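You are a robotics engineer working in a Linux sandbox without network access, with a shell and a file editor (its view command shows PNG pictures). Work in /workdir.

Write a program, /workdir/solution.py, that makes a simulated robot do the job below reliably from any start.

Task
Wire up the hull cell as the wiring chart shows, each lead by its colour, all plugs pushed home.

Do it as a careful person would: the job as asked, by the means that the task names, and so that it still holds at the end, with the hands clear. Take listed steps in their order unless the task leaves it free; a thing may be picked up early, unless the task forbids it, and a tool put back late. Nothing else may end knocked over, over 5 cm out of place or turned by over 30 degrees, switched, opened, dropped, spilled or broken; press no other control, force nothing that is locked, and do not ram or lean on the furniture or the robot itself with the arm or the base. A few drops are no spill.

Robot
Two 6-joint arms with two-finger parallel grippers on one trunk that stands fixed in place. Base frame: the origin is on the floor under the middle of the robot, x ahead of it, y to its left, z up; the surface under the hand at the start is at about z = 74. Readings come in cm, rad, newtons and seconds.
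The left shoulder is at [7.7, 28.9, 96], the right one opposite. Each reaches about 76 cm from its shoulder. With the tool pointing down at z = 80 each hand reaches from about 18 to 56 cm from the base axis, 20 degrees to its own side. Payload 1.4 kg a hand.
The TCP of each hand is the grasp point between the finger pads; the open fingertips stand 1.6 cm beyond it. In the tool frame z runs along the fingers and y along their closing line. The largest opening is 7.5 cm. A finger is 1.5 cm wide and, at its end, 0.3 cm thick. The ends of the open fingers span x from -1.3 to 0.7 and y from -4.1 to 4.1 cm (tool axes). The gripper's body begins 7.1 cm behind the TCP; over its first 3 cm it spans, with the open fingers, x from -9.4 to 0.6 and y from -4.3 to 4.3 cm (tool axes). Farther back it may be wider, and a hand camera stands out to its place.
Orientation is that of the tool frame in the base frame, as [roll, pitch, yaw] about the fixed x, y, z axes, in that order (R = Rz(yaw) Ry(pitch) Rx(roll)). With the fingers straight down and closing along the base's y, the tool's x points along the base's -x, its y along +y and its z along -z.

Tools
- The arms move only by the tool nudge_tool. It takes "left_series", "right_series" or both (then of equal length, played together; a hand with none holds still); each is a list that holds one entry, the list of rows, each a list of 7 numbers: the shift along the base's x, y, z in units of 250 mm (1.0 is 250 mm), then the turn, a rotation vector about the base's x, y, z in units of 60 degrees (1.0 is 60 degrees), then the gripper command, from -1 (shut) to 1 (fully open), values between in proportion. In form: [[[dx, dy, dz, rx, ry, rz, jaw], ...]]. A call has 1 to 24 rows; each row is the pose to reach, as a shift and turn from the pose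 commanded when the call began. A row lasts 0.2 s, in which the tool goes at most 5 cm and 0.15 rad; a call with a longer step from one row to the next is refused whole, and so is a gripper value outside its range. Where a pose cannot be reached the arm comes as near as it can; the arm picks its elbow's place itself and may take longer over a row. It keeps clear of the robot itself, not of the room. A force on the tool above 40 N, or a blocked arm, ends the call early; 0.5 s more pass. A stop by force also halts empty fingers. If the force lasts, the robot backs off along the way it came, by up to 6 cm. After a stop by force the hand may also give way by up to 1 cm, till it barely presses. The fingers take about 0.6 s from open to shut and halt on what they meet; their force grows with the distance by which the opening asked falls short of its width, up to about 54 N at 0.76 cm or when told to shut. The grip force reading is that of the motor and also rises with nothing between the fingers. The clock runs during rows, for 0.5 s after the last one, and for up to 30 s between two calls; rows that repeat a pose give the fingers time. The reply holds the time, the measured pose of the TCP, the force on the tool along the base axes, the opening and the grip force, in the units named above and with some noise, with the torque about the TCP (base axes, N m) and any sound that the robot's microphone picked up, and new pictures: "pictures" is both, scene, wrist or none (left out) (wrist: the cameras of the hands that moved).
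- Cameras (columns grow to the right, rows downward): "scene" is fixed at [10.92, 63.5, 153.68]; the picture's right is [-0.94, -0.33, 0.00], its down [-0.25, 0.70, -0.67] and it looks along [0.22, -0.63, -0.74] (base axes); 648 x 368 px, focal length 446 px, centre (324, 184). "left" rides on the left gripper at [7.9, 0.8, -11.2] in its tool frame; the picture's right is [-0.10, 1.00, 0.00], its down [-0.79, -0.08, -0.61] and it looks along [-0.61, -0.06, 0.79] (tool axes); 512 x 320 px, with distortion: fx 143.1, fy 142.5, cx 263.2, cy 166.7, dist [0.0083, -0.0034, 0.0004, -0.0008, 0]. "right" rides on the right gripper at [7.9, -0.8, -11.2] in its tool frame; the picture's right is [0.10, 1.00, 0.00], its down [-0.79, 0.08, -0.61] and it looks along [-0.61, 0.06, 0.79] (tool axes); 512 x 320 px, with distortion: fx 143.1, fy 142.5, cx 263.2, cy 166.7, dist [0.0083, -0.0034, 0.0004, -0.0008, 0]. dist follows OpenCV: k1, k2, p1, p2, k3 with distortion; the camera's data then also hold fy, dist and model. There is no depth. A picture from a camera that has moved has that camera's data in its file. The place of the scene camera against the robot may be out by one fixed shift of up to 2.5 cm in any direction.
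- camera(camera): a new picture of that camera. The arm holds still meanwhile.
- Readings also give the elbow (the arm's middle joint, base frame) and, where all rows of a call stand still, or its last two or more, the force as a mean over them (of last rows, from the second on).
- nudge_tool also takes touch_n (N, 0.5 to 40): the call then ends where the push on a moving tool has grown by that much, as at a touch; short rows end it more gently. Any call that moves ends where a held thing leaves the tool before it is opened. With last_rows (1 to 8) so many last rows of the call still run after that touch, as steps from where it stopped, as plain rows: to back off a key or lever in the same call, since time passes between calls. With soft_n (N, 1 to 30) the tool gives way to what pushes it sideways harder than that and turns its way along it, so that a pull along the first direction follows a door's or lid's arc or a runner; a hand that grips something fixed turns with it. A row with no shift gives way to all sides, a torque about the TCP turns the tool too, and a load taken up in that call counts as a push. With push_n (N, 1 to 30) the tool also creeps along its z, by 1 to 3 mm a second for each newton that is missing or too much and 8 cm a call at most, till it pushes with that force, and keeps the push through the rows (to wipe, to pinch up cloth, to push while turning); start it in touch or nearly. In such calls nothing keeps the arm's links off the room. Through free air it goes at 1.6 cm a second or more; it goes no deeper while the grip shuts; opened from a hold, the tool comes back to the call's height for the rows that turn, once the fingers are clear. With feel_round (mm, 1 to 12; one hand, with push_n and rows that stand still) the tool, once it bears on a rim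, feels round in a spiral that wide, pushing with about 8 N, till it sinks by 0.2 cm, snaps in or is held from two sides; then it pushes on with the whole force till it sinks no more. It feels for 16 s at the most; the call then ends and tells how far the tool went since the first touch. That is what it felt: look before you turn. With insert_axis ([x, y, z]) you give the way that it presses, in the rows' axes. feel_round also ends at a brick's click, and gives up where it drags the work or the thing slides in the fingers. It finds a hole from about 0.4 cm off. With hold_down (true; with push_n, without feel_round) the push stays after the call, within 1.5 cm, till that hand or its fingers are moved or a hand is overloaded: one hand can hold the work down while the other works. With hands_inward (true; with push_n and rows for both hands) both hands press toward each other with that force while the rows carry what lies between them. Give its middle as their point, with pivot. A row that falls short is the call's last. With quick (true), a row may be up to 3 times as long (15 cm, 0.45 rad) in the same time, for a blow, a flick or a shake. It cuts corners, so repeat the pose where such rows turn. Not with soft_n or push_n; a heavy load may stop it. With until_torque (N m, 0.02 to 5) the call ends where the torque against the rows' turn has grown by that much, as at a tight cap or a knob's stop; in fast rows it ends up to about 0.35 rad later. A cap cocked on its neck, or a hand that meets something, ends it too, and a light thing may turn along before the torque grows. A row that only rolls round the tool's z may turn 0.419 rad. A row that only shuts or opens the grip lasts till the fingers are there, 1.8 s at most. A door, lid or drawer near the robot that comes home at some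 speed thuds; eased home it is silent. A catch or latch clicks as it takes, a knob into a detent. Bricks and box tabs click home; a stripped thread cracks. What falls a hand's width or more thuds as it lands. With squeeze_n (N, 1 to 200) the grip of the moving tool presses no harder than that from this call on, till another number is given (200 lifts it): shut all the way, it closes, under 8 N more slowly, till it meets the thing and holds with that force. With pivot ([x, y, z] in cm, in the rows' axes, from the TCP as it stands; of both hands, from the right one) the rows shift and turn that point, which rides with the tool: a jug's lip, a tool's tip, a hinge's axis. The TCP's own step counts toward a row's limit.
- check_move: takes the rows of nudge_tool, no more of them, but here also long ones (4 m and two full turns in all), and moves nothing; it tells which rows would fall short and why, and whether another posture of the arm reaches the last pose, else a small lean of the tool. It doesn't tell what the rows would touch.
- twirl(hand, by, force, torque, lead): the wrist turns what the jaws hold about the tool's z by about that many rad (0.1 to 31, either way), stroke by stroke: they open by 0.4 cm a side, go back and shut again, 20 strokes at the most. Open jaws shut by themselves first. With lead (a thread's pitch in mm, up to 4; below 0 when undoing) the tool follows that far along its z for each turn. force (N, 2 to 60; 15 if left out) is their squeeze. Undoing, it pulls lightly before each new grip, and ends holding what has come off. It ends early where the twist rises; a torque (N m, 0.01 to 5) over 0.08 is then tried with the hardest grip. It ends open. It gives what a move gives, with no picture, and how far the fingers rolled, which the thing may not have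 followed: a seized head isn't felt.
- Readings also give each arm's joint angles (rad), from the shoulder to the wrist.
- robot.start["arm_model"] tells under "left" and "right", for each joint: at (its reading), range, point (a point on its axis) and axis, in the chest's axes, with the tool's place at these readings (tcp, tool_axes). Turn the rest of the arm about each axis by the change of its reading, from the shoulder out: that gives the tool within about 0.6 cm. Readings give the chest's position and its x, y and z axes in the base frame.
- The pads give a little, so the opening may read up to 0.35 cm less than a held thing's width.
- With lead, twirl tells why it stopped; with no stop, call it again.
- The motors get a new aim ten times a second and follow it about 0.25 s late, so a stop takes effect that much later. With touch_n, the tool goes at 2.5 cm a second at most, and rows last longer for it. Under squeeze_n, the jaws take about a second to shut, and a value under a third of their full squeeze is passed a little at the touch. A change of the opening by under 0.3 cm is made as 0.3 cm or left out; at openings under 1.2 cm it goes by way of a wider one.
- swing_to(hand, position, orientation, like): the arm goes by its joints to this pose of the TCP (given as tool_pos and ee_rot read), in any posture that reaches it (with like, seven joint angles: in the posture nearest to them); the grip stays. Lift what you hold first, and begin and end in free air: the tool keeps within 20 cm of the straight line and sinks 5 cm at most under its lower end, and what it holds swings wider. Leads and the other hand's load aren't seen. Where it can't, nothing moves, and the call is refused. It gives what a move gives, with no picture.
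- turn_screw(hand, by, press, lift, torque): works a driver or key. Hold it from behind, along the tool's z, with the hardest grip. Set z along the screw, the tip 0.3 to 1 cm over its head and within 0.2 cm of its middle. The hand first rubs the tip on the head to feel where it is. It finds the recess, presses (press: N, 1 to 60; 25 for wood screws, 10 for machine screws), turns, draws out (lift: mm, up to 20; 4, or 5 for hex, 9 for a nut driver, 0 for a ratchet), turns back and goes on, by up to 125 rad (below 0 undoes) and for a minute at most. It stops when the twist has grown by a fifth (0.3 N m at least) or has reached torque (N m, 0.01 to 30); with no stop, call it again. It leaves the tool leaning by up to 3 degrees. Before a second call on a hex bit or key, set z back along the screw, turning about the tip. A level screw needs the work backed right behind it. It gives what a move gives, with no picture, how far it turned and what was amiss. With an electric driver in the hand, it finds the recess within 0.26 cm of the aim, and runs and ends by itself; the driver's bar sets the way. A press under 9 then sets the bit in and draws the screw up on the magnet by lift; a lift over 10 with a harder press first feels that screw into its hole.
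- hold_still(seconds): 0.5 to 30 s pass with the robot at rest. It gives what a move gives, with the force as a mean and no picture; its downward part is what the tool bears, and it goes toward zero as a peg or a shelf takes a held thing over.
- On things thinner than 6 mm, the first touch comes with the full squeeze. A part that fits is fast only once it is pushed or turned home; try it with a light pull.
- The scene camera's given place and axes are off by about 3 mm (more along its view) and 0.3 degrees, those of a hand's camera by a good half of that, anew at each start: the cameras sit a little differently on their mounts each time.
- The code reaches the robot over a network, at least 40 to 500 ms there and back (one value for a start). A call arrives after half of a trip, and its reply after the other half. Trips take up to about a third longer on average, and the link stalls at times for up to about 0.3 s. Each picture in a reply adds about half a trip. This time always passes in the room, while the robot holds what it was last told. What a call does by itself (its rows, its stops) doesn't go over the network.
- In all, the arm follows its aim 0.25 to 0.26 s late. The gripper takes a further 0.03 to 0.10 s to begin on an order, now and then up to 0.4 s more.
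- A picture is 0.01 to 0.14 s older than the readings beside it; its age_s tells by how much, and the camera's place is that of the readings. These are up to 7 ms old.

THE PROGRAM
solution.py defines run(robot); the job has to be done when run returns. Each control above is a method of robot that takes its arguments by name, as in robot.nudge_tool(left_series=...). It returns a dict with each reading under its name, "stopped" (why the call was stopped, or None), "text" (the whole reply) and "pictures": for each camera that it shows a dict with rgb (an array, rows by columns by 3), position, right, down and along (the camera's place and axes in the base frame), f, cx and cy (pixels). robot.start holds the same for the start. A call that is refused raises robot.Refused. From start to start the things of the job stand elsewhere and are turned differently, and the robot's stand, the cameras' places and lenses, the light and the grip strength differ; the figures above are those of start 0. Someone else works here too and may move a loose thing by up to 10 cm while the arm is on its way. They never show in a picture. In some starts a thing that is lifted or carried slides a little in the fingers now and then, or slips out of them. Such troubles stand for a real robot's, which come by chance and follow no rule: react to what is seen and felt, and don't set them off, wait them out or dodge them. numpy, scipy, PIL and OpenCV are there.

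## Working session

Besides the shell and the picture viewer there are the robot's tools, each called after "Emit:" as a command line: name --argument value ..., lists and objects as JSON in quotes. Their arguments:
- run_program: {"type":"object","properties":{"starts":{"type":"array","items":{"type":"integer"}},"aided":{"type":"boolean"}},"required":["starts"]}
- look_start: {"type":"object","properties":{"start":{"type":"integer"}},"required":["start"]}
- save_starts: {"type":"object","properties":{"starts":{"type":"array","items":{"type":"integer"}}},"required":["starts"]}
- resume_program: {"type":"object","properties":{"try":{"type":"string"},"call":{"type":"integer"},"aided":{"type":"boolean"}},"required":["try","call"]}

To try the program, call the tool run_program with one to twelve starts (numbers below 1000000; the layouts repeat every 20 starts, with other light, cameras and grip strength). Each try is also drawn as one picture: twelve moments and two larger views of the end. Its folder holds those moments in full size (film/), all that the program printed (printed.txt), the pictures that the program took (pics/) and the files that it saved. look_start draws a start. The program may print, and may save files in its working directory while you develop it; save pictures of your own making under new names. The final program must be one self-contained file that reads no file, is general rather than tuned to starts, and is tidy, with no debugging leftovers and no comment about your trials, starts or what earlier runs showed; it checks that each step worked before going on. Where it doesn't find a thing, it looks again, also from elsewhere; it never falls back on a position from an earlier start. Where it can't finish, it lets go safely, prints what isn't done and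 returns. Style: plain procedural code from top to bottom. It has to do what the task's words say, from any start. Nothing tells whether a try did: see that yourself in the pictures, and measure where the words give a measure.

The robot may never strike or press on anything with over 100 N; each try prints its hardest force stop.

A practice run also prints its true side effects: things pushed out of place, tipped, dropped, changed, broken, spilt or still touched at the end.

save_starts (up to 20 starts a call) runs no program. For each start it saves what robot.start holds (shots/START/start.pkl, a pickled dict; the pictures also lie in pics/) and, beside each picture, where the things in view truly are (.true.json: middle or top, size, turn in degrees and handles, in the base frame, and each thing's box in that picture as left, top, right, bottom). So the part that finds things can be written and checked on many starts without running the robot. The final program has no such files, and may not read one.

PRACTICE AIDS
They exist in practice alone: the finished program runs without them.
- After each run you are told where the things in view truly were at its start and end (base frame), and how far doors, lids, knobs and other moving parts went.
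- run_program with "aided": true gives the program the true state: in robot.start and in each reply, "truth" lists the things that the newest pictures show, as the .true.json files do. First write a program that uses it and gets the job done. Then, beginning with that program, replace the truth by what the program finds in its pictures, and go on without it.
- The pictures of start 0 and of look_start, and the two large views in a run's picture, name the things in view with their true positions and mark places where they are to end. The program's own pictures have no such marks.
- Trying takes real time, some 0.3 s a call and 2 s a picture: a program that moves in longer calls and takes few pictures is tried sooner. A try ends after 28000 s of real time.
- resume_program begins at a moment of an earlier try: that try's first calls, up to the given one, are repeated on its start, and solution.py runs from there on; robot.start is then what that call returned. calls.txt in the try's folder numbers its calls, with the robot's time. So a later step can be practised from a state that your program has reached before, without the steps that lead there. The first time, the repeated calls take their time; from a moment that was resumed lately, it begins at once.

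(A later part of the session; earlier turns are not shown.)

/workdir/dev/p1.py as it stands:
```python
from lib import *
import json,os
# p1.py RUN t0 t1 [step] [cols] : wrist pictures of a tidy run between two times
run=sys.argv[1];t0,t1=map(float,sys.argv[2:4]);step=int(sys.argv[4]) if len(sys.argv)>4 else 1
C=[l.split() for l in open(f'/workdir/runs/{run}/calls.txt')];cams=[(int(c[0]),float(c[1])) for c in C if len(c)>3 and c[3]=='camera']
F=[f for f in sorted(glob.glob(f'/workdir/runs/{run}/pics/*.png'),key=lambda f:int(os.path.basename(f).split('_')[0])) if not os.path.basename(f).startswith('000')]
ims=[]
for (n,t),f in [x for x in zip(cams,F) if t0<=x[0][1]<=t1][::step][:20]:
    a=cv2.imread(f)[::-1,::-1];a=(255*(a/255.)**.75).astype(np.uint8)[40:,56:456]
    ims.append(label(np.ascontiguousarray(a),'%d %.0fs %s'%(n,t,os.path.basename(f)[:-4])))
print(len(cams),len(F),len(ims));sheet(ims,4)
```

Emit:
run_program --starts '[130,136,137,138,139,140,141,142,143,144,145,146]'

```text
start 130: the program ran to its end; ended at 890 s after 393 calls; force stops 0; side effects: none; picture: runs/065_start130/film.png
truly, at the start (base frame, cm): red lead middle [33.7, 8.1, 74.3]; red plug middle [34.7, 35.8, 74.7], turned 37.0 degrees; red plug middle [32.7, -19.5, 74.7], turned 94.0 degrees; yellow lead middle [35.3, 0.1, 74.4]; yellow plug middle [31.5, 19.4, 74.7], turned -115.0 degrees; yellow plug middle [37.0, -19.5, 74.7], turned 43.0 degrees; black lead middle [49.6, 10.4, 74.3]; black plug middle [44.9, 33.6, 74.7], turned 81.0 degrees; black plug middle [54.1, -12.9, 74.7], turned 90.0 degrees; blue lead middle [44.8, -1.1, 74.3]; blue plug middle [45.5, 22.6, 74.7], turned 92.0 degrees; blue plug middle [44.3, -24.7, 74.7], turned 92.0 degrees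; hull cell middle [57.6, 1.9, 81.1], turned -80.0 degrees; rectifier middle [61.5, 22.9, 79.1], turned -84.0 degrees; ammeter middle [63.5, -16.0, 80.4], turned -92.0 degrees; green specimen middle [43.5, 46.0, 75.2], turned 58.0 degrees
truly, at the end (base frame, cm): red lead middle [42.7, -2.0, 76.5]; red plug middle [52.8, 16.4, 78.2], turned -44.0 degrees; red plug middle [56.6, -18.7, 78.2], turned -128.0 degrees; yellow lead middle [43.9, -10.4, 76.2]; yellow plug middle [51.4, -4.8, 78.2], turned -58.0 degrees; yellow plug middle [56.8, -12.7, 78.2], turned -177.0 degrees; black lead middle [39.3, 14.5, 75.9]; black plug middle [51.6, 27.3, 78.2], turned 67.0 degrees; black plug middle [49.5, 6.1, 78.2], turned 109.0 degrees; blue lead middle [39.8, 10.6, 75.9]; blue plug middle [52.2, 21.8, 78.2], turned 24.0 degrees; blue plug middle [50.4, 0.6, 78.2], turned 121.0 degrees; green specimen middle [43.5, 46.0, 75.2], turned 58.0 degrees; black specimen middle [43.5, 52.0, 75.2], turned -90.0 degrees; thread guard middle [35.0, 61.5, 75.0], turned 180.0 degrees; green specimen middle [50.5, 46.0, 75.2], turned -53.0 degrees
All leads are wired as the chart shows, and each plug has snapped home.

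start 136: the program ran to its end; ended at 731 s after 325 calls; force stops 0; side effects: none; picture: runs/065_start136/film.png
truly, at the start (base frame, cm): red lead middle [30.1, 9.4, 74.3]; red plug middle [32.9, 36.9, 74.7], turned 68.0 degrees; red plug middle [26.6, -18.1, 74.7], turned 89.0 degrees; yellow lead middle [31.7, 9.8, 74.3]; yellow plug middle [28.2, 29.2, 74.7], turned 134.0 degrees; yellow plug middle [35.4, -9.5, 74.7], turned 111.0 degrees; black lead middle [37.2, 1.3, 74.3]; black plug middle [33.5, 24.7, 74.7], turned 80.0 degrees; black plug middle [40.6, -22.2, 74.7], turned 92.0 degrees; blue lead middle [46.2, 17.4, 74.3]; blue plug middle [46.9, 41.1, 74.7], turned 93.0 degrees; blue plug middle [45.7, -6.3, 74.7], turned 91.0 degrees; ammeter middle [56.7, -13.3, 80.4], turned -105.0 degrees; rectifier middle [59.2, 28.1, 79.1], turned -78.0 degrees; hull cell middle [59.0, 5.1, 81.1], turned -97.0 degrees
truly, at the end (base frame, cm): red lead middle [38.2, 4.3, 75.9]; red plug middle [51.2, 20.9, 78.2], turned -74.0 degrees; red plug middle [49.4, -14.4, 78.2], turned 84.0 degrees; yellow lead middle [40.5, -2.5, 76.4]; yellow plug middle [51.1, 0.5, 78.2], turned 38.0 degrees; yellow plug middle [50.9, -8.6, 78.2], turned 88.0 degrees; black lead middle [39.5, 18.4, 76.0]; black plug middle [49.0, 31.6, 78.2], turned 22.0 degrees; black plug middle [52.4, 11.4, 78.2], turned 108.0 degrees; blue lead middle [39.0, 16.6, 76.0]; blue plug middle [50.1, 26.3, 78.2], turned -73.0 degrees; blue plug middle [51.8, 6.0, 78.2], turned 97.0 degrees; green specimen middle [43.5, 51.0, 75.2], turned 58.0 degrees; black specimen middle [43.5, 57.0, 75.2], turned -90.0 degrees; thread guard middle [35.0, 66.5, 75.0], turned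 180.0 degrees; green specimen middle [50.5, 51.0, 75.2], turned -53.0 degrees
All leads are wired as the chart shows, and each plug has snapped home.

start 137: the program ran to its end; ended at 1037 s after 376 calls; force stops 0; side effects: none; picture: runs/065_start137/film.png
truly, at the start (base frame, cm): red lead middle [21.5, 8.4, 74.3]; red plug middle [25.0, 35.9, 74.7], turned 56.0 degrees; red plug middle [17.8, -19.0, 74.7], turned 90.0 degrees; yellow lead middle [24.1, -2.0, 74.3]; yellow plug middle [25.8, 17.6, 74.7], turned 118.0 degrees; yellow plug middle [22.6, -21.7, 74.7], turned 95.0 degrees; black lead middle [30.8, 14.1, 74.3]; black plug middle [29.2, 37.7, 74.7], turned 75.0 degrees; black plug middle [32.3, -9.6, 74.7], turned 87.0 degrees; blue lead middle [35.6, -0.1, 74.3]; blue plug middle [36.5, 23.6, 74.7], turned 92.0 degrees; blue plug middle [34.8, -23.7, 74.7], turned 90.0 degrees; rectifier middle [49.1, 21.9, 79.1], turned -74.0 degrees; hull cell middle [50.5, 1.0, 81.1], turned -90.0 degrees; ammeter middle [53.3, -16.6, 80.4], turned -82.0 degrees; green specimen middle [33.5, 46.0, 75.2], turned 58.0 degrees
truly, at the end (base frame, cm): red lead middle [32.9, -4.4, 75.9]; red plug middle [41.7, 14.0, 78.2], turned 10.0 degrees; red plug middle [48.6, -18.6, 78.2], turned -173.0 degrees; yellow lead middle [35.8, -9.6, 76.0]; yellow plug middle [43.2, -4.5, 78.2], turned -80.0 degrees; yellow plug middle [48.6, -12.6, 78.2], turned 98.0 degrees; black lead middle [29.2, 12.5, 76.1]; black plug middle [38.7, 24.6, 78.2], turned 81.0 degrees; black plug middle [43.2, 6.5, 78.2], turned 126.0 degrees; blue lead middle [29.7, 8.9, 75.9]; blue plug middle [40.2, 19.3, 78.2], turned 93.0 degrees; blue plug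 middle [43.2, 1.0, 78.2], turned 99.0 degrees; green specimen middle [33.5, 46.0, 75.2], turned 58.0 degrees; black specimen middle [33.5, 52.0, 75.2], turned -90.0 degrees; green specimen middle [40.5, 46.0, 75.2], turned -53.0 degrees; red specimen middle [40.5, 52.0, 75.2], turned 95.0 degrees
All leads are wired as the chart shows, and each plug has snapped home.

start 138: the program ran to its end; ended at 863 s after 386 calls; force stops 0; side effects: none; picture: runs/065_start138/film.png
truly, at the start (base frame, cm): red lead middle [29.6, -0.1, 74.4]; red plug middle [29.2, 27.3, 74.7], turned 55.0 degrees; red plug middle [36.0, -26.3, 74.7], turned -84.0 degrees; yellow lead middle [32.2, -10.5, 74.3]; yellow plug middle [37.6, 8.5, 74.7], turned 101.0 degrees; yellow plug middle [26.8, -29.5, 74.7], turned 92.0 degrees; black lead middle [46.9, 10.2, 74.3]; black plug middle [51.7, 33.3, 74.7], turned 28.0 degrees; black plug middle [41.5, -12.8, 74.7], turned 81.0 degrees; blue lead middle [44.6, -5.6, 74.4]; blue plug middle [46.4, 17.9, 74.7], turned -84.0 degrees; blue plug middle [39.2, -28.6, 74.7], turned 83.0 degrees; hull cell middle [60.2, -4.9, 81.1], turned -94.0 degrees; rectifier middle [63.2, 16.0, 79.1], turned -87.0 degrees
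truly, at the end (base frame, cm): red lead middle [40.0, -6.6, 75.8]; red plug middle [54.1, 10.1, 78.2], turned -40.0 degrees; red plug middle [49.4, -25.6, 78.2], turned 159.0 degrees; yellow lead middle [41.4, -12.5, 76.1]; yellow plug middle [52.5, -9.8, 78.2], turned 48.0 degrees; yellow plug middle [50.8, -19.8, 78.2], turned 174.0 degrees; black lead middle [41.8, 9.9, 75.9]; black plug middle [53.6, 21.1, 78.2], turned 43.0 degrees; black plug middle [53.3, 1.1, 78.2], turned 132.0 degrees; blue lead middle [42.1, 7.8, 76.1]; blue plug middle [53.9, 15.6, 78.2], turned -73.0 degrees; blue plug middle [52.9, -4.4, 78.2], turned 91.0 degrees; thread guard middle [35.0, 56.5, 75.0], turned 180.0 degrees; green specimen middle [43.5, 41.0, 75.2], turned 58.0 degrees; black specimen middle [43.5, 47.0, 75.2], turned -90.0 degrees; green specimen middle [50.5, 41.0, 75.2], turned -53.0 degrees
All leads are wired as the chart shows, and each plug has snapped home.

start 139: the program ran to its end; ended at 889 s after 388 calls; force stops 0; side effects: none; picture: runs/065_start139/film.png
truly, at the start (base frame, cm): red lead middle [28.5, 8.5, 74.3]; red plug middle [31.9, 36.0, 74.7], turned 31.0 degrees; red plug middle [25.5, -19.0, 74.7], turned 89.0 degrees; yellow lead middle [31.4, -0.8, 74.3]; yellow plug middle [31.9, 18.9, 74.7], turned 102.0 degrees; yellow plug middle [32.5, -20.4, 74.7], turned 107.0 degrees; black lead middle [43.2, 18.9, 74.4]; black plug middle [45.6, 40.9, 74.7], turned 141.0 degrees; black plug middle [32.5, -1.6, 74.7], turned -28.0 degrees; blue lead middle [40.8, 7.6, 74.3]; blue plug middle [41.5, 31.2, 74.7], turned 92.0 degrees; blue plug middle [40.1, -15.8, 74.7], turned -147.0 degrees; rectifier middle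 [57.2, 26.3, 79.1], turned -88.0 degrees; hull cell middle [53.4, 6.7, 81.1], turned -88.0 degrees; ammeter middle [52.2, -10.6, 80.4], turned -81.0 degrees; green specimen middle [38.5, 51.0, 75.2], turned 58.0 degrees
truly, at the end (base frame, cm): red lead middle [35.4, 2.1, 76.0]; red plug middle [48.1, 20.4, 78.2], turned 67.0 degrees; red plug middle [45.9, -14.5, 78.2], turned 111.0 degrees; yellow lead middle [35.5, -4.0, 76.1]; yellow plug middle [46.3, 1.0, 78.2], turned 32.0 degrees; yellow plug middle [45.0, -8.6, 78.2], turned 103.0 degrees; black lead middle [35.0, 21.3, 75.9]; black plug middle [47.6, 31.4, 78.2], turned -28.0 degrees; black plug middle [46.0, 12.0, 78.2], turned -105.0 degrees; blue lead middle [35.6, 15.6, 76.2]; blue plug middle [47.9, 25.9, 78.2], turned -61.0 degrees; blue plug middle [46.1, 6.4, 78.2], turned 96.0 degrees; green specimen middle [38.5, 51.0, 75.2], turned 58.0 degrees; black specimen middle [38.5, 57.0, 75.2], turned -90.0 degrees; green specimen middle [45.5, 51.0, 75.2], turned -53.0 degrees; thread guard middle [30.0, 66.5, 75.0], turned 180.0 degrees
All leads are wired as the chart shows, and each plug has snapped home.

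start 140: the program ran to its end; ended at 1156 s after 432 calls; force stops 0; side effects: none; picture: runs/065_start140/film.png
truly, at the start (base frame, cm): red lead middle [19.5, -0.8, 74.3]; red plug middle [18.5, 26.9, 74.7], turned 66.0 degrees; red plug middle [20.2, -28.5, 74.7], turned 100.0 degrees; yellow lead middle [23.6, 3.4, 74.3]; yellow plug middle [23.0, 23.1, 74.7], turned 125.0 degrees; yellow plug middle [24.3, -16.3, 74.7], turned 102.0 degrees; black lead middle [43.1, 14.0, 74.3]; black plug middle [46.4, 37.5, 74.7], turned 7.0 degrees; black plug middle [39.7, -9.4, 74.7], turned 56.0 degrees; blue lead middle [35.3, 2.8, 74.3]; blue plug middle [34.0, 26.4, 74.7], turned 97.0 degrees; blue plug middle [36.8, -20.9, 74.7], turned 95.0 degrees; ammeter middle [49.6, -18.4, 80.4], turned -106.0 degrees; rectifier middle [54.1, 21.0, 79.1], turned -87.0 degrees; hull cell middle [53.6, 1.4, 81.1], turned -91.0 degrees; green specimen middle [33.5, 46.0, 75.2], turned 58.0 degrees
truly, at the end (base frame, cm): red lead middle [31.5, -1.7, 75.8]; red plug middle [45.1, 15.0, 78.2], turned -31.0 degrees; red plug middle [42.2, -19.5, 78.2], turned 80.0 degrees; yellow lead middle [34.8, -6.3, 76.1]; yellow plug middle [46.2, -4.0, 78.2], turned -30.0 degrees; yellow plug middle [43.9, -13.7, 78.2], turned 82.0 degrees; black lead middle [33.6, 14.9, 75.9]; black plug middle [44.5, 26.0, 78.2], turned 67.0 degrees; black plug middle [46.4, 7.0, 78.2], turned -136.0 degrees; blue lead middle [33.5, 11.0, 76.0]; blue plug middle [44.7, 20.5, 78.2], turned -77.0 degrees; blue plug middle [46.3, 1.5, 78.2], turned 100.0 degrees; green specimen middle [33.5, 46.0, 75.2], turned 58.0 degrees; black specimen middle [33.5, 52.0, 75.2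], turned -90.0 degrees; green specimen middle [40.5, 46.0, 75.2], turned -53.0 degrees; red specimen middle [40.5, 52.0, 75.2], turned 95.0 degrees
All leads are wired as the chart shows, and each plug has snapped home.

start 141: the program ran to its end; ended at 940 s after 401 calls; force stops 1, the hardest at 40 N; side effects: none; picture: runs/065_start141/film.png
truly, at the start (base frame, cm): red lead middle [36.9, 5.2, 74.4]; red plug middle [39.9, 32.6, 74.7], turned 93.0 degrees; red plug middle [31.5, -21.9, 74.7], turned 44.0 degrees; yellow lead middle [35.9, -3.8, 74.3]; yellow plug middle [33.2, 15.7, 74.7], turned 152.0 degrees; yellow plug middle [36.3, -23.4, 74.7], turned 79.0 degrees; black lead middle [38.9, -0.6, 74.4]; black plug middle [34.7, 22.5, 74.7], turned 102.0 degrees; black plug middle [40.5, -24.3, 74.7], turned 93.0 degrees; blue lead middle [45.7, 1.5, 74.3]; blue plug middle [46.0, 25.2, 74.7], turned 94.0 degrees; blue plug middle [45.6, -22.2, 74.7], turned 92.0 degrees; ammeter middle [59.3, -23.9, 80.4], turned -111.0 degrees; hull cell middle [61.0, -3.6, 81.1], turned -88.0 degrees; rectifier middle [61.2, 17.7, 79.1], turned -84.0 degrees; green specimen middle [43.5, 41.0, 75.2], turned 58.0 degrees
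truly, at the end (base frame, cm): red lead middle [41.8, -2.9, 75.9]; red plug middle [52.5, 11.3, 78.2], turned -19.0 degrees; red plug middle [51.8, -24.3, 78.2], turned -111.0 degrees; yellow lead middle [43.6, -12.1, 76.3]; yellow plug middle [54.0, -9.1, 78.2], turned 69.0 degrees; yellow plug middle [53.9, -18.7, 78.2], turned -100.0 degrees; black lead middle [41.9, 8.5, 76.1]; black plug middle [51.4, 22.2, 78.2], turned -69.0 degrees; black plug middle [53.7, 1.8, 78.2], turned 105.0 degrees; blue lead middle [41.0, 5.4, 76.1]; blue plug middle [51.9, 16.7, 78.2], turned -82.0 degrees; blue plug middle [53.8, -3.6, 78.2], turned 97.0 degrees; thread guard middle [35.0, 56.5, 75.0], turned 180.0 degrees; green specimen middle [43.5, 41.0, 75.2], turned 58.0 degrees; black specimen middle [43.5, 47.0, 75.2], turned -90.0 degrees; green specimen middle [50.5, 41.0, 75.2], turned -53.0 degrees
All leads are wired as the chart shows, and each plug has snapped home.

start 142: the program ran to its end; ended at 836 s after 375 calls; force stops 0; side effects: none; picture: runs/065_start142/film.png
truly, at the start (base frame, cm): red lead middle [21.0, 4.7, 74.3]; red plug middle [23.7, 32.3, 74.7], turned 58.0 degrees; red plug middle [18.1, -22.8, 74.7], turned 92.0 degrees; yellow lead middle [24.9, -0.2, 74.3]; yellow plug middle [27.5, 19.3, 74.7], turned 115.0 degrees; yellow plug middle [22.4, -19.7, 74.7], turned 92.0 degrees; black lead middle [31.0, 7.5, 74.3]; black plug middle [28.7, 31.1, 74.7], turned 77.0 degrees; black plug middle [33.2, -16.1, 74.7], turned 89.0 degrees; blue lead middle [33.9, -8.7, 74.3]; blue plug middle [33.4, 15.0, 74.7], turned 95.0 degrees; blue plug middle [34.5, -32.4, 74.7], turned 94.0 degrees; ammeter middle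 [50.1, -23.2, 80.4], turned -102.0 degrees; rectifier middle [49.7, 18.3, 79.1], turned -72.0 degrees; hull cell middle [52.8, -4.9, 81.1], turned -97.0 degrees; green specimen middle [33.5, 41.0, 75.2], turned 58.0 degrees
truly, at the end (base frame, cm): red lead middle [30.5, -7.9, 75.8]; red plug middle [42.6, 10.2, 78.2], turned 42.0 degrees; red plug middle [42.8, -24.8, 78.2], turned -105.0 degrees; yellow lead middle [34.2, -11.8, 76.1]; yellow plug middle [44.9, -9.4, 78.2], turned 27.0 degrees; yellow plug middle [44.1, -18.9, 78.2], turned 93.0 degrees; black lead middle [31.3, 7.8, 76.1]; black plug middle [39.2, 20.7, 78.2], turned 46.0 degrees; black plug middle [46.3, 1.5, 78.2], turned -117.0 degrees; blue lead middle [31.3, 4.6, 75.9]; blue plug middle [40.9, 15.4, 78.2], turned -11.0 degrees; blue plug middle [45.6, -4.0, 78.2], turned -135.0 degrees; green specimen middle [33.5, 41.0, 75.2], turned 58.0 degrees; black specimen middle [33.5, 47.0, 75.2], turned -90.0 degrees; thread guard middle [25.0, 56.5, 75.0], turned 180.0 degrees; green specimen middle [40.5, 41.0, 75.2], turned -53.0 degrees
All leads are wired as the chart shows, and each plug has snapped home.

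start 143: the program ran to its end; ended at 1320 s after 514 calls; force stops 0; side effects: none; picture: runs/065_start143/film.png
truly, at the start (base frame, cm): red lead middle [28.5, 11.0, 74.3]; red plug middle [29.1, 38.6, 74.7], turned 62.0 degrees; red plug middle [27.6, -16.7, 74.7], turned 96.0 degrees; yellow lead middle [32.6, 5.1, 74.3]; yellow plug middle [33.3, 24.8, 74.7], turned 121.0 degrees; yellow plug middle [32.1, -14.6, 74.7], turned 98.0 degrees; black lead middle [47.0, 23.0, 74.3]; black plug middle [50.0, 46.5, 74.8], turned 82.0 degrees; black plug middle [43.9, -0.5, 74.7], turned 82.0 degrees; blue lead middle [41.1, 7.7, 74.3]; blue plug middle [41.6, 31.4, 74.7], turned 93.0 degrees; blue plug middle [40.7, -16.0, 74.7], turned 93.0 degrees; rectifier middle [53.9, 31.0, 79.2], turned -83.0 degrees; ammeter middle [55.2, -7.6, 80.4], turned -97.0 degrees; hull cell middle [53.8, 11.0, 81.1], turned -89.0 degrees; green specimen middle [38.5, 56.0, 75.2], turned 58.0 degrees
truly, at the end (base frame, cm): red lead middle [34.2, 4.7, 75.8]; red plug middle [45.4, 22.4, 78.2], turned 93.0 degrees; red plug middle [48.1, -9.8, 78.2], turned 102.0 degrees; yellow lead middle [37.2, 1.2, 76.2]; yellow plug middle [46.6, 5.4, 78.2], turned 79.0 degrees; yellow plug middle [48.8, -3.9, 78.2], turned 96.0 degrees; black lead middle [42.3, 30.4, 75.9]; black plug middle [42.5, 33.0, 78.3], turned 171.0 degrees; black plug middle [46.4, 16.4, 78.2], turned -126.0 degrees; blue lead middle [33.0, 18.2, 76.0]; blue plug middle [43.9, 27.7, 78.3], turned 75.0 degrees; blue plug middle [46.5, 10.9, 78.2], turned 116.0 degrees; green specimen middle [38.5, 56.0, 75.2], turned 58.0 degrees; black specimen middle [38.5, 62.0, 75.2], turned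 -90.0 degrees; green specimen middle [45.5, 56.0, 75.2], turned -53.0 degrees; red specimen middle [45.5, 62.0, 75.2], turned 95.0 degrees
All leads are wired as the chart shows, and each plug has snapped home.

start 144: the program ran to its end; ended at 2171 s after 832 calls; force stops 1, the hardest at 48 N; side effects: none; picture: runs/065_start144/film.png
truly, at the start (base frame, cm): red lead middle [29.8, 2.4, 74.3]; red plug middle [31.4, 30.1, 74.7], turned 61.0 degrees; red plug middle [28.1, -25.2, 74.7], turned 94.0 degrees; yellow lead middle [38.3, -7.0, 74.3]; yellow plug middle [40.3, 12.6, 74.7], turned 117.0 degrees; yellow plug middle [36.5, -26.6, 74.7], turned 94.0 degrees; black lead middle [42.0, 7.0, 74.3]; black plug middle [42.2, 30.7, 74.7], turned 71.0 degrees; black plug middle [41.7, -16.7, 74.7], turned 83.0 degrees; blue lead middle [45.2, -4.1, 74.3]; blue plug middle [48.7, 19.4, 74.7], turned 86.0 degrees; blue plug middle [41.9, -27.5, 74.7], turned 84.0 degrees; hull cell middle [59.0, 0.7, 81.1], turned -88.0 degrees; ammeter middle [62.0, -17.0, 80.4], turned -81.0 degrees; rectifier middle [62.8, 22.4, 79.1], turned -81.0 degrees; green specimen middle [43.5, 46.0, 75.2], turned 58.0 degrees
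truly, at the end (base frame, cm): red lead middle [41.9, -5.3, 76.7]; red plug middle [50.4, 10.7, 78.2], turned 149.0 degrees; red plug middle [55.8, -21.1, 78.2], turned -137.0 degrees; yellow lead middle [43.6, -12.3, 76.4]; yellow plug middle [53.0, -6.2, 78.2], turned 97.0 degrees; yellow plug middle [54.8, -15.2, 78.2], turned -86.0 degrees; black lead middle [30.1, 5.8, 73.9]; black plug middle [43.2, 19.1, 78.2], turned 129.0 degrees; black plug middle [20.0, 3.1, 58.3], turned -108.0 degrees; blue lead middle [38.1, 2.9, 75.9]; blue plug middle [46.8, 14.9, 78.2], turned 122.0 degrees; blue plug middle [52.3, -0.8, 78.2], turned -163.0 degrees; green specimen middle [43.5, 46.0, 75.2], turned 58.0 degrees; black specimen middle [43.5, 52.0, 75.2], turned -90.0 degrees; thread guard middle [35.0, 61.5, 75.0], turned 180.0 degrees; green specimen middle [50.5, 46.0, 75.2], turned -53.0 degrees
Not done: there is no black plug in CATHODE of the hull cell

start 145: the program ran to its end; ended at 1153 s after 453 calls; force stops 0; side effects: none; picture: runs/065_start145/film.png
truly, at the start (base frame, cm): red lead middle [31.4, 10.6, 74.4]; red plug middle [38.3, 37.0, 74.7], turned 66.0 degrees; red plug middle [26.6, -16.0, 74.7], turned 116.0 degrees; yellow lead middle [29.8, 5.0, 74.4]; yellow plug middle [32.3, 23.9, 74.7], turned 46.0 degrees; yellow plug middle [32.9, -14.3, 74.7], turned 76.0 degrees; black lead middle [32.2, 10.0, 74.3]; black plug middle [28.6, 33.4, 74.7], turned 95.0 degrees; black plug middle [36.4, -13.3, 74.7], turned 77.0 degrees; blue lead middle [39.5, -1.8, 74.3]; blue plug middle [42.6, 21.7, 74.7], turned 86.0 degrees; blue plug middle [36.6, -25.3, 74.7], turned 87.0 degrees; ammeter middle [55.0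, -17.0, 80.4], turned -90.0 degrees; rectifier middle [55.5, 23.7, 79.1], turned -73.0 degrees; hull cell middle [57.1, 0.9, 81.1], turned -99.0 degrees
truly, at the end (base frame, cm): red lead middle [36.7, -2.2, 75.9]; red plug middle [48.2, 15.7, 78.2], turned 70.0 degrees; red plug middle [48.2, -20.0, 78.2], turned 76.0 degrees; yellow lead middle [38.4, -7.2, 76.0]; yellow plug middle [49.1, -3.3, 78.2], turned 51.0 degrees; yellow plug middle [48.2, -14.0, 78.2], turned -106.0 degrees; black lead middle [38.6, 13.0, 76.3]; black plug middle [44.9, 26.1, 78.2], turned 102.0 degrees; black plug middle [50.9, 7.5, 78.2], turned 131.0 degrees; blue lead middle [36.3, 9.9, 75.8]; blue plug middle [46.6, 20.9, 78.2], turned -59.0 degrees; blue plug middle [50.0, 2.1, 78.2], turned -147.0 degrees; green specimen middle [38.5, 46.0, 75.2], turned 58.0 degrees; black specimen middle [38.5, 52.0, 75.2], turned -90.0 degrees; thread guard middle [30.0, 61.5, 75.0], turned 180.0 degrees; green specimen middle [45.5, 46.0, 75.2], turned -53.0 degrees
All leads are wired as the chart shows, and each plug has snapped home.

start 146: the program ran to its end; ended at 838 s after 369 calls; force stops 0; side effects: none; picture: runs/065_start146/film.png
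truly, at the start (base frame, cm): red lead middle [27.2, -9.8, 74.3]; red plug middle [28.2, 17.9, 74.7], turned 62.0 degrees; red plug middle [26.1, -37.5, 74.7], turned 96.0 degrees; yellow lead middle [31.2, -8.0, 74.3]; yellow plug middle [31.6, 11.7, 74.7], turned 122.0 degrees; yellow plug middle [31.0, -27.7, 74.7], turned 99.0 degrees; black lead middle [37.0, 1.2, 74.3]; black plug middle [35.2, 24.8, 74.7], turned 76.0 degrees; black plug middle [38.5, -22.5, 74.7], turned 87.0 degrees; blue lead middle [44.5, -13.6, 74.3]; blue plug middle [43.5, 10.1, 74.7], turned 97.0 degrees; blue plug middle [45.7, -37.3, 74.7], turned 95.0 degrees; ammeter middle [58.8, -27.6, 80.4], turned -81.0 degrees; rectifier middle [57.1, 11.4, 79.1], turned -80.0 degrees; hull cell middle [59.1, -10.0, 81.1], turned -86.0 degrees; green specimen middle [38.5, 36.0, 75.2], turned 58.0 degrees
truly, at the end (base frame, cm): red lead middle [39.5, -15.5, 75.9]; red plug middle [48.8, 4.4, 78.2], turned 64.0 degrees; red plug middle [52.6, -31.6, 78.2], turned -77.0 degrees; yellow lead middle [41.7, -19.5, 76.3]; yellow plug middle [52.2, -16.0, 78.2], turned 69.0 degrees; yellow plug middle [51.6, -25.7, 78.2], turned 104.0 degrees; black lead middle [38.3, 1.4, 76.0]; black plug middle [47.0, 15.2, 78.2], turned 17.0 degrees; black plug middle [51.4, -5.0, 78.2], turned 130.0 degrees; blue lead middle [38.0, -1.0, 75.9]; blue plug middle [47.9, 9.8, 78.2], turned 89.0 degrees; blue plug middle [51.8, -10.5, 78.2], turned -136.0 degrees; thread guard middle [30.0, 51.5, 75.0], turned 180.0 degrees; black specimen middle [38.5, 42.0, 75.2], turned -90.0 degrees; green specimen middle [38.5, 36.0, 75.2], turned 58.0 degrees; red specimen middle [45.5, 42.0, 75.2], turned 95.0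 degrees
All leads are wired as the chart shows, and each plug has snapped home.
```

View /workdir/runs/065_start144/film.png

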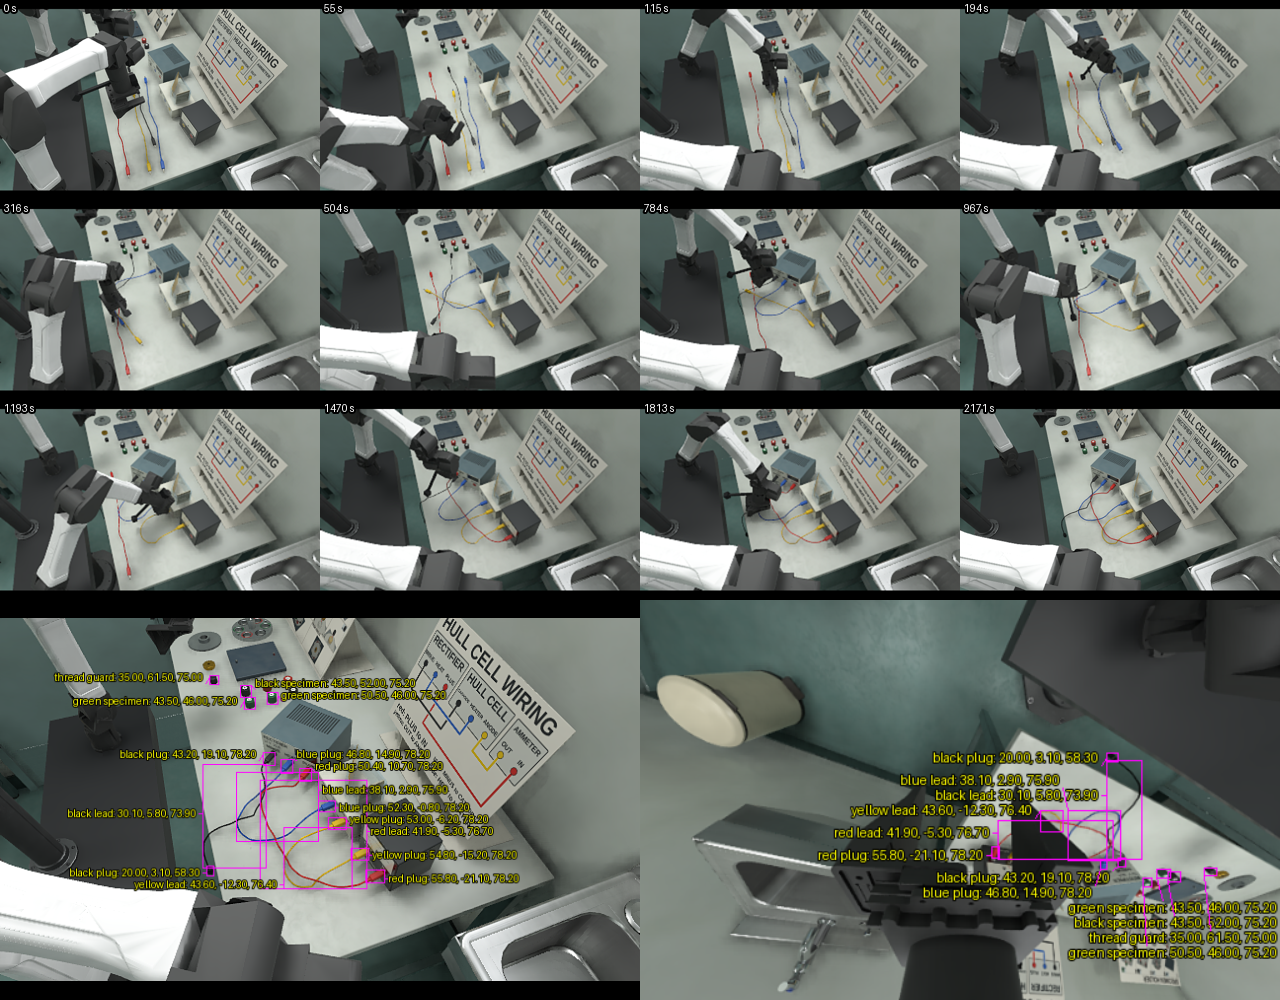

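```bash
cd /workdir; cat runs/065_start144/printed.txt; awk '$4=="camera"{printf "%s:%d ", $1,$2} END{print ""}' runs/065_start144/calls.txt; cat parts/i_tug.py
```

```text
Not done: there is no black plug in CATHODE of the hull cell
3:7 5:11 7:14 9:17 11:21 13:24 15:28 19:41 21:45 23:48 25:51 27:55 29:58 31:62 34:70 37:80 40:89 43:99 46:103 57:132 59:136 62:140 71:162 75:170 88:209 90:213 94:224 106:254 112:272 115:276 122:299 127:314 130:318 138:342 143:357 146:362 155:387 167:414 172:431 175:435 184:457 188:465 203:511 205:516 207:521 210:526 219:547 222:552 227:562 240:600 242:604 244:609 246:613 248:617 252:626 256:639 260:653 271:680 273:683 275:687 277:693 279:700 288:724 293:743 297:758 300:766 311:792 317:812 320:816 331:844 334:855 338:861 347:884 351:892 364:931 369:945 372:950 381:974 385:982 418:1081 421:1086 426:1096 479:1248 481:1251 484:1256 493:1279 497:1287 509:1321 512:1326 521:1348 525:1356 537:1391 539:1394 542:1399 553:1427 555:1430 558:1434 568:1457 570:1461 573:1466 576:1472 581:1482 594:1521 597:1530 600:1539 603:1548 605:1552 608:1561 610:1566 614:1576 616:1583 620:1599 624:1610 627:1620 630:1626 632:1631 634:1636 646:1666 649:1671 653:1680 655:1685 659:1697 662:1706 664:1710 667:1720 670:1729 673:1737 677:1751 679:1755 682:1765 685:1776 687:1783 689:1787 691:1792 693:1797 706:1832 709:1837 711:1841 714:1846 716:1849 718:1853 720:1859 723:1868 726:1874 729:1883 732:1896 735:1904 739:1918 743:1929 745:1934 748:1945 751:1954 755:1969 759:1982 761:1985 763:1992 775:2022 778:2027 780:2030 783:2036 785:2039 787:2043 790:2054 793:2063 795:2068 798:2078 801:2083 803:2087 806:2098 808:2104 811:2114 814:2123 816:2126 820:2136 823:2141 827:2155 831:2166 
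# ---------------------------------------------------------------- drawing a plug out by its cord

def find_caught(job):
    """Note of each lead that runs under a device, whose feet hold it there, where its shorter end comes out."""
    for (plug, other), box in itertools.product(itertools.permutations(job["loose"], 2), device_boxes(job)):
        line = np.linspace(plug["pose"][:3, 3], other["pose"][:3, 3], 60)
        depth = box_distance(line + (0, 0, 4), box)
        if plug["colour"] == other["colour"] and depth.min() < -1.7 and 0 < depth.argmin() < 20:
            spot = line[np.argmax(depth < 0)]
            job["leads"][plug["colour"]].update(caught=spot, long_end=np.linalg.norm(line[-1] - spot))
            say("CAUGHT", plug["colour"], job["leads"][plug["colour"]]["caught"], depth.min())


def draw_through(job, hand, goal):
    """Draw as much of a caught lead through as it takes to reach goal or, given None, all of its slack.

    Pulling steeply upward leaves the device standing.
    """
    colour, tool = job["arms"][hand]["held"]["colour"], tool_pose(job, hand)
    lead, (spot, length) = job["leads"][colour], tether(job, colour)
    if lead["caught"] is None or anchor_of(job, colour) is None:
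        return
    length = length if goal is None else min(np.linalg.norm(goal[:3, 3] - spot), length)
    if length > lead["drawn"] + 1:
        nearest = min(DEVICES, key=lambda device: np.linalg.norm(device_pose(job["state"], device)[:3, 3] - spot))
        loosen_device(job, nearest, 1, 5 * DEG)
        way = np.array([-0.54, 0.1 * np.sign(tool[1, 3] - spot[1]), 0.83])
        slide(job, hand, pose(spot + (length + 3) * way, tool[:3, :3]))    # the arm gives by about 3 cm
        say("DRAWN", tool_pose(job, hand)[:3, 3], length, job["reply"][hand + "_ft_force"])
        check_hold(job, hand)
        lead["drawn"] = length


def hanging_pose(job, hand, socket):
    """A pose of the hand from which the held lead hangs freely over a clear spot, a good way off the socket."""
    colour, shoulder = job["arms"][hand]["held"]["colour"], job["arms"][hand]["points"][0]

    def cost(frame):
        loops = sum(max(7 - loop_gap(job, other, frame), 0) for other in CHART if anchor_of(job, other) is not None)
        plugs = sum(max(9 - distance_between(frame, plug["pose"]), 0) for plug in foreign_plugs(job, colour))
        slack = abs(LEAD_LENGTH[colour] - 4 - distance_between(frame, seated_pose(job, socket)))
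        under = any(is_under(job, frame, other) for other in SOCKETS)
        return loops + plugs + slack / 3 + abs(frame[0, 3] - 30) / 2 + 10 * under

    ys = np.arange(job["edges"][1] + 9, min(job["span"][1], 30), 3)
    frames = sorted((flat_pose(x, y, TABLE, 0) for x in (27, 30, 33) for y in ys), key=cost)
    for frame, tilt in itertools.product(frames, (90, 70, 110)):
        yaw = np.arctan2(*(frame[:3, 3] - shoulder)[1::-1])
        tool = hand_pose(carry(frame @ flat_pose(0, 0, 0, yaw), (3, 0, LEAD_LENGTH[colour] + 7)), yaw, tilt * DEG)
        if can_stand(job, hand, [tool], 2 * HALF):
            return tool, frame[:3, 3]
    raise Trouble("there is no room to lift the lead")


def hoist(job, hand, socket):
    """Lift the held plug till the lead's other plug leaves the table; on the way to the socket it is let down again."""
    with contextlib.suppress(Trouble):    # the other plug can still be drawn out by its cord
        tool, spot = hanging_pose(job, hand, socket)
        say("HOIST", spot, tool[:3, 3])
        travel(job, hand, tool)
        take_in(job, job["robot"].hold_still(seconds=2))
        colour = job["arms"][hand]["held"]["colour"]
        expect_plug(job, colour, spot)
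        job["loose"] = foreign_plugs(job, colour)
    check_hold(job, hand)


def toward(stretch, spot):
    """The stretch of cord, turned to point along the cord toward spot."""
    backward = carry(inverse(stretch["pose"]), spot)[0] < 0
    return dict(stretch, pose=stretch["pose"] @ flat_pose(0, 0, 0, np.pi * backward))


def other_end(job, colour, plug):
    """Where the lead's other end is, or else the middle of the table."""
    others = [other["pose"][:3, 3] for other in loose_plugs(job, colour) if other is not plug]
    return next(spot for spot in (anchor_of(job, colour), *others, np.array([35, 0, TABLE])) if spot is not None)


def cord_end(stretches, start):
    """Where a plug that is not to be seen probably lies: beyond where its cord from start was last seen."""
    last = max(stretches, key=lambda stretch: np.linalg.norm(stretch["pose"][:3, 3] - start))
    return carry(toward(last, start)["pose"], (-10, 0, 0))


def cord_step(job, stretches, end):
    """The best way to take hold of the cord not far from its end; or None."""
    grips = [grip for grip in shifting_grips() if not (grip["skew"] or grip["high"]) and abs(grip["lean"]) < 20 * DEG]
    spots, steps = [plug["pose"][:3, 3] for plug in job["loose"]] + [end], []
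    for stretch in sorted(stretches, key=lambda stretch: np.linalg.norm(stretch["pose"][:3, 3] - end)):
        tail, *gaps = (np.linalg.norm(stretch["pose"][:3, 3] - spot) for spot in [end] + spots)
        fresh = all(distance_between(stretch["pose"], step["plug"]["pose"]) > 1.4 for step in steps)
        if tail < 32 and min(gaps) > 5.5 and fresh:
            choices = [choose_grip(job, hand, toward(stretch, end), grips, 1.5) for hand in HANDS]
            steps += [dict(step, cost=step["cost"] + tail / 3) for step in choices if step]
    return min(steps, key=lambda step: step["cost"], default=None)


def trailing(start, goal, end):
    """The pose in which the plug at end comes to lie when its cord is drawn from start to goal."""
    tail = np.linalg.norm(end - start)
    for spot in np.linspace(start, goal, 12):
        end = spot + (end - spot) * min(tail / np.linalg.norm(end - spot), 1)
    return flat_pose(*end[:2], TABLE + HALF, np.arctan2(*(end - goal)[1::-1]))


def cord_place(job, step, end):
    """The tool's pose to which the cord is to be drawn, and where that leaves its plug."""
    start, colour, places = step["plug"]["pose"][:3, 3], step["plug"]["colour"], []
    (anchor, length), tail, (near, right) = tether(job, colour), np.linalg.norm(end - start), job["edges"]
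    xs, ys = np.arange(max(near + 5, 24), 49, 3), np.arange(right + 6, min(job["span"][1], 33), 3)
    for x, y in itertools.product(xs, ys):
        move = np.array([x - start[0], y - start[1], 0])
        frame, lying = shifted(step["plug"]["pose"], move), trailing(start, start + move, end)
        slack = anchor is None or np.linalg.norm(start + move - anchor) < max(
            length - 6 - 1.3 * tail, np.linalg.norm(start - anchor))
        if slack and move @ (end - start) < 0 and np.linalg.norm(move) < 28 and np.linalg.norm(lying[:3, 3] - end) > 4:
            cost = abs(lying[0, 3] - 32) + max(right + 10 - lying[1, 3], lying[1, 3] - 33, 0) + np.linalg.norm(move) / 5
            cost += 3 * sum(is_under(job, place, socket) for place in (frame, lying) for socket in SOCKETS)
            places.append((cost + 3 * shove_risk(job, step["plug"], start + move, 1), frame, lying))
    grips = [dict(step["grip"], lean=share * step["grip"]["lean"], tilt=share * step["grip"]["tilt"])
             for share in (0, 0.5, 1)]
    for (_, frame, lying), grip in itertools.product(sorted(places, key=lambda place: place[0]), grips):
        tool = grasp_pose(frame, grip)[0]
        if can_stand(job, step["hand"], [tool, lifted(tool, 7)], step["grip"]["opening"], 1.5):
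            return tool, lying
    raise Trouble("there is no room to draw the cord")


def draw_cord(job, step, end):
    """Grip the cord, draw it to a clear place and lay it down."""
    hand, grip, colour, frame = step["hand"], step["grip"], step["plug"]["colour"], step["plug"]["pose"]
    hover(job, step)
    frames = [stretch["pose"] for stretch in cords_in(job, without_shadows(look(job, hand)), colour)]
    near = min(frames, key=lambda other: distance_between(other, frame), default=None)
    if near is None or distance_between(near, frame) > 3:
        raise Trouble("the cord isn't where it was")
    frame[:3, 3] -= near[:3, 1] * carry(inverse(near), frame[:3, 3])[1]
    (tool, held), (goal, lying) = grasp_pose(frame, grip), cord_place(job, step, end)
    travel(job, hand, lifted(tool, 5))
    settle(job, hand, lifted(tool, 2.8), 0.3)
    touch_down(job, hand, lifted(tool, -0.25))
    set_fingers(job, hand, 0)
    say("cord gripped", job["arms"][hand]["gap"], goal[:2, 3], lying[:2, 3])
    if job["arms"][hand]["gap"] < 0.08:
        raise Trouble("the fingers missed the cord")
    take_hold(job, hand, colour, held, 1.3 * np.linalg.norm(end - frame[:3, 3]))
    job["loose"] = [plug for plug in job["loose"]
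                    if plug["colour"] != colour or np.linalg.norm(plug["pose"][:3, 3] - end) > 8]
    rise(job, hand, 80)
    put_down(job, hand, goal)
    expect_plug(job, colour, lying[:3, 3])


def tug(job, colour, plug):
    """Draw a plug into the open that can't be gripped where it lies or, given as None, can't be seen."""
    job["leads"][colour]["tugs"] += 1
    start = other_end(job, colour, plug)
    end = plug["pose"][:3, 3] if plug else GROUND[job["leads"][colour]["chance"].argmax()]
    for share in (0.25, 0.6):
        look_over(job, ground_near(end + share * (start - end)))
        if not plug and not is_missing(job, colour):
            return
        stretches = [stretch for view in job["views"][-8:] for stretch in cords_in(job, view, colour)]
        end = cord_end(stretches, start) if stretches and not plug else end
        step = cord_step(job, stretches, end)
        say("TUG", colour, end, len(stretches), step and (step["hand"], step["plug"]["pose"][:2, 3], step["cost"]))
        if step:
            try:
                draw_cord(job, step, end)
            except Trouble as trouble:
                say("TROUBLE", trouble)
                job["misses"].append(step)
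                free_hand(job, step)
            return
```

```bash
cd /workdir; PYTHONPATH=dev:$PYTHONPATH python dev/p1.py 065_start144 85 530 1; cp tmp/a.png tmp/b.png; PYTHONPATH=dev:$PYTHONPATH python dev/p1.py 065_start144 750 1290 1; cp tmp/a.png tmp/c.png; python - <<'EOF'
import cv2,glob,numpy as np
F=sorted(glob.glob('/workdir/runs/065_start144/film/*.png'))
ims=[]
for f in F[2:11]:
    a=cv2.imread(f)[20:330,120:470];a=cv2.resize(a,None,fx=1.5,fy=1.5,interpolation=cv2.INTER_CUBIC);cv2.putText(a,f.split('/')[-1],(5,20),0,.7,(0,255,255),2);ims.append(a)
cv2.imwrite('/workdir/tmp/d.png',np.vstack([np.hstack(ims[i:i+3]) for i in (0,3,6)]))
EOF
```

```text
177 177 20
177 177 20
```

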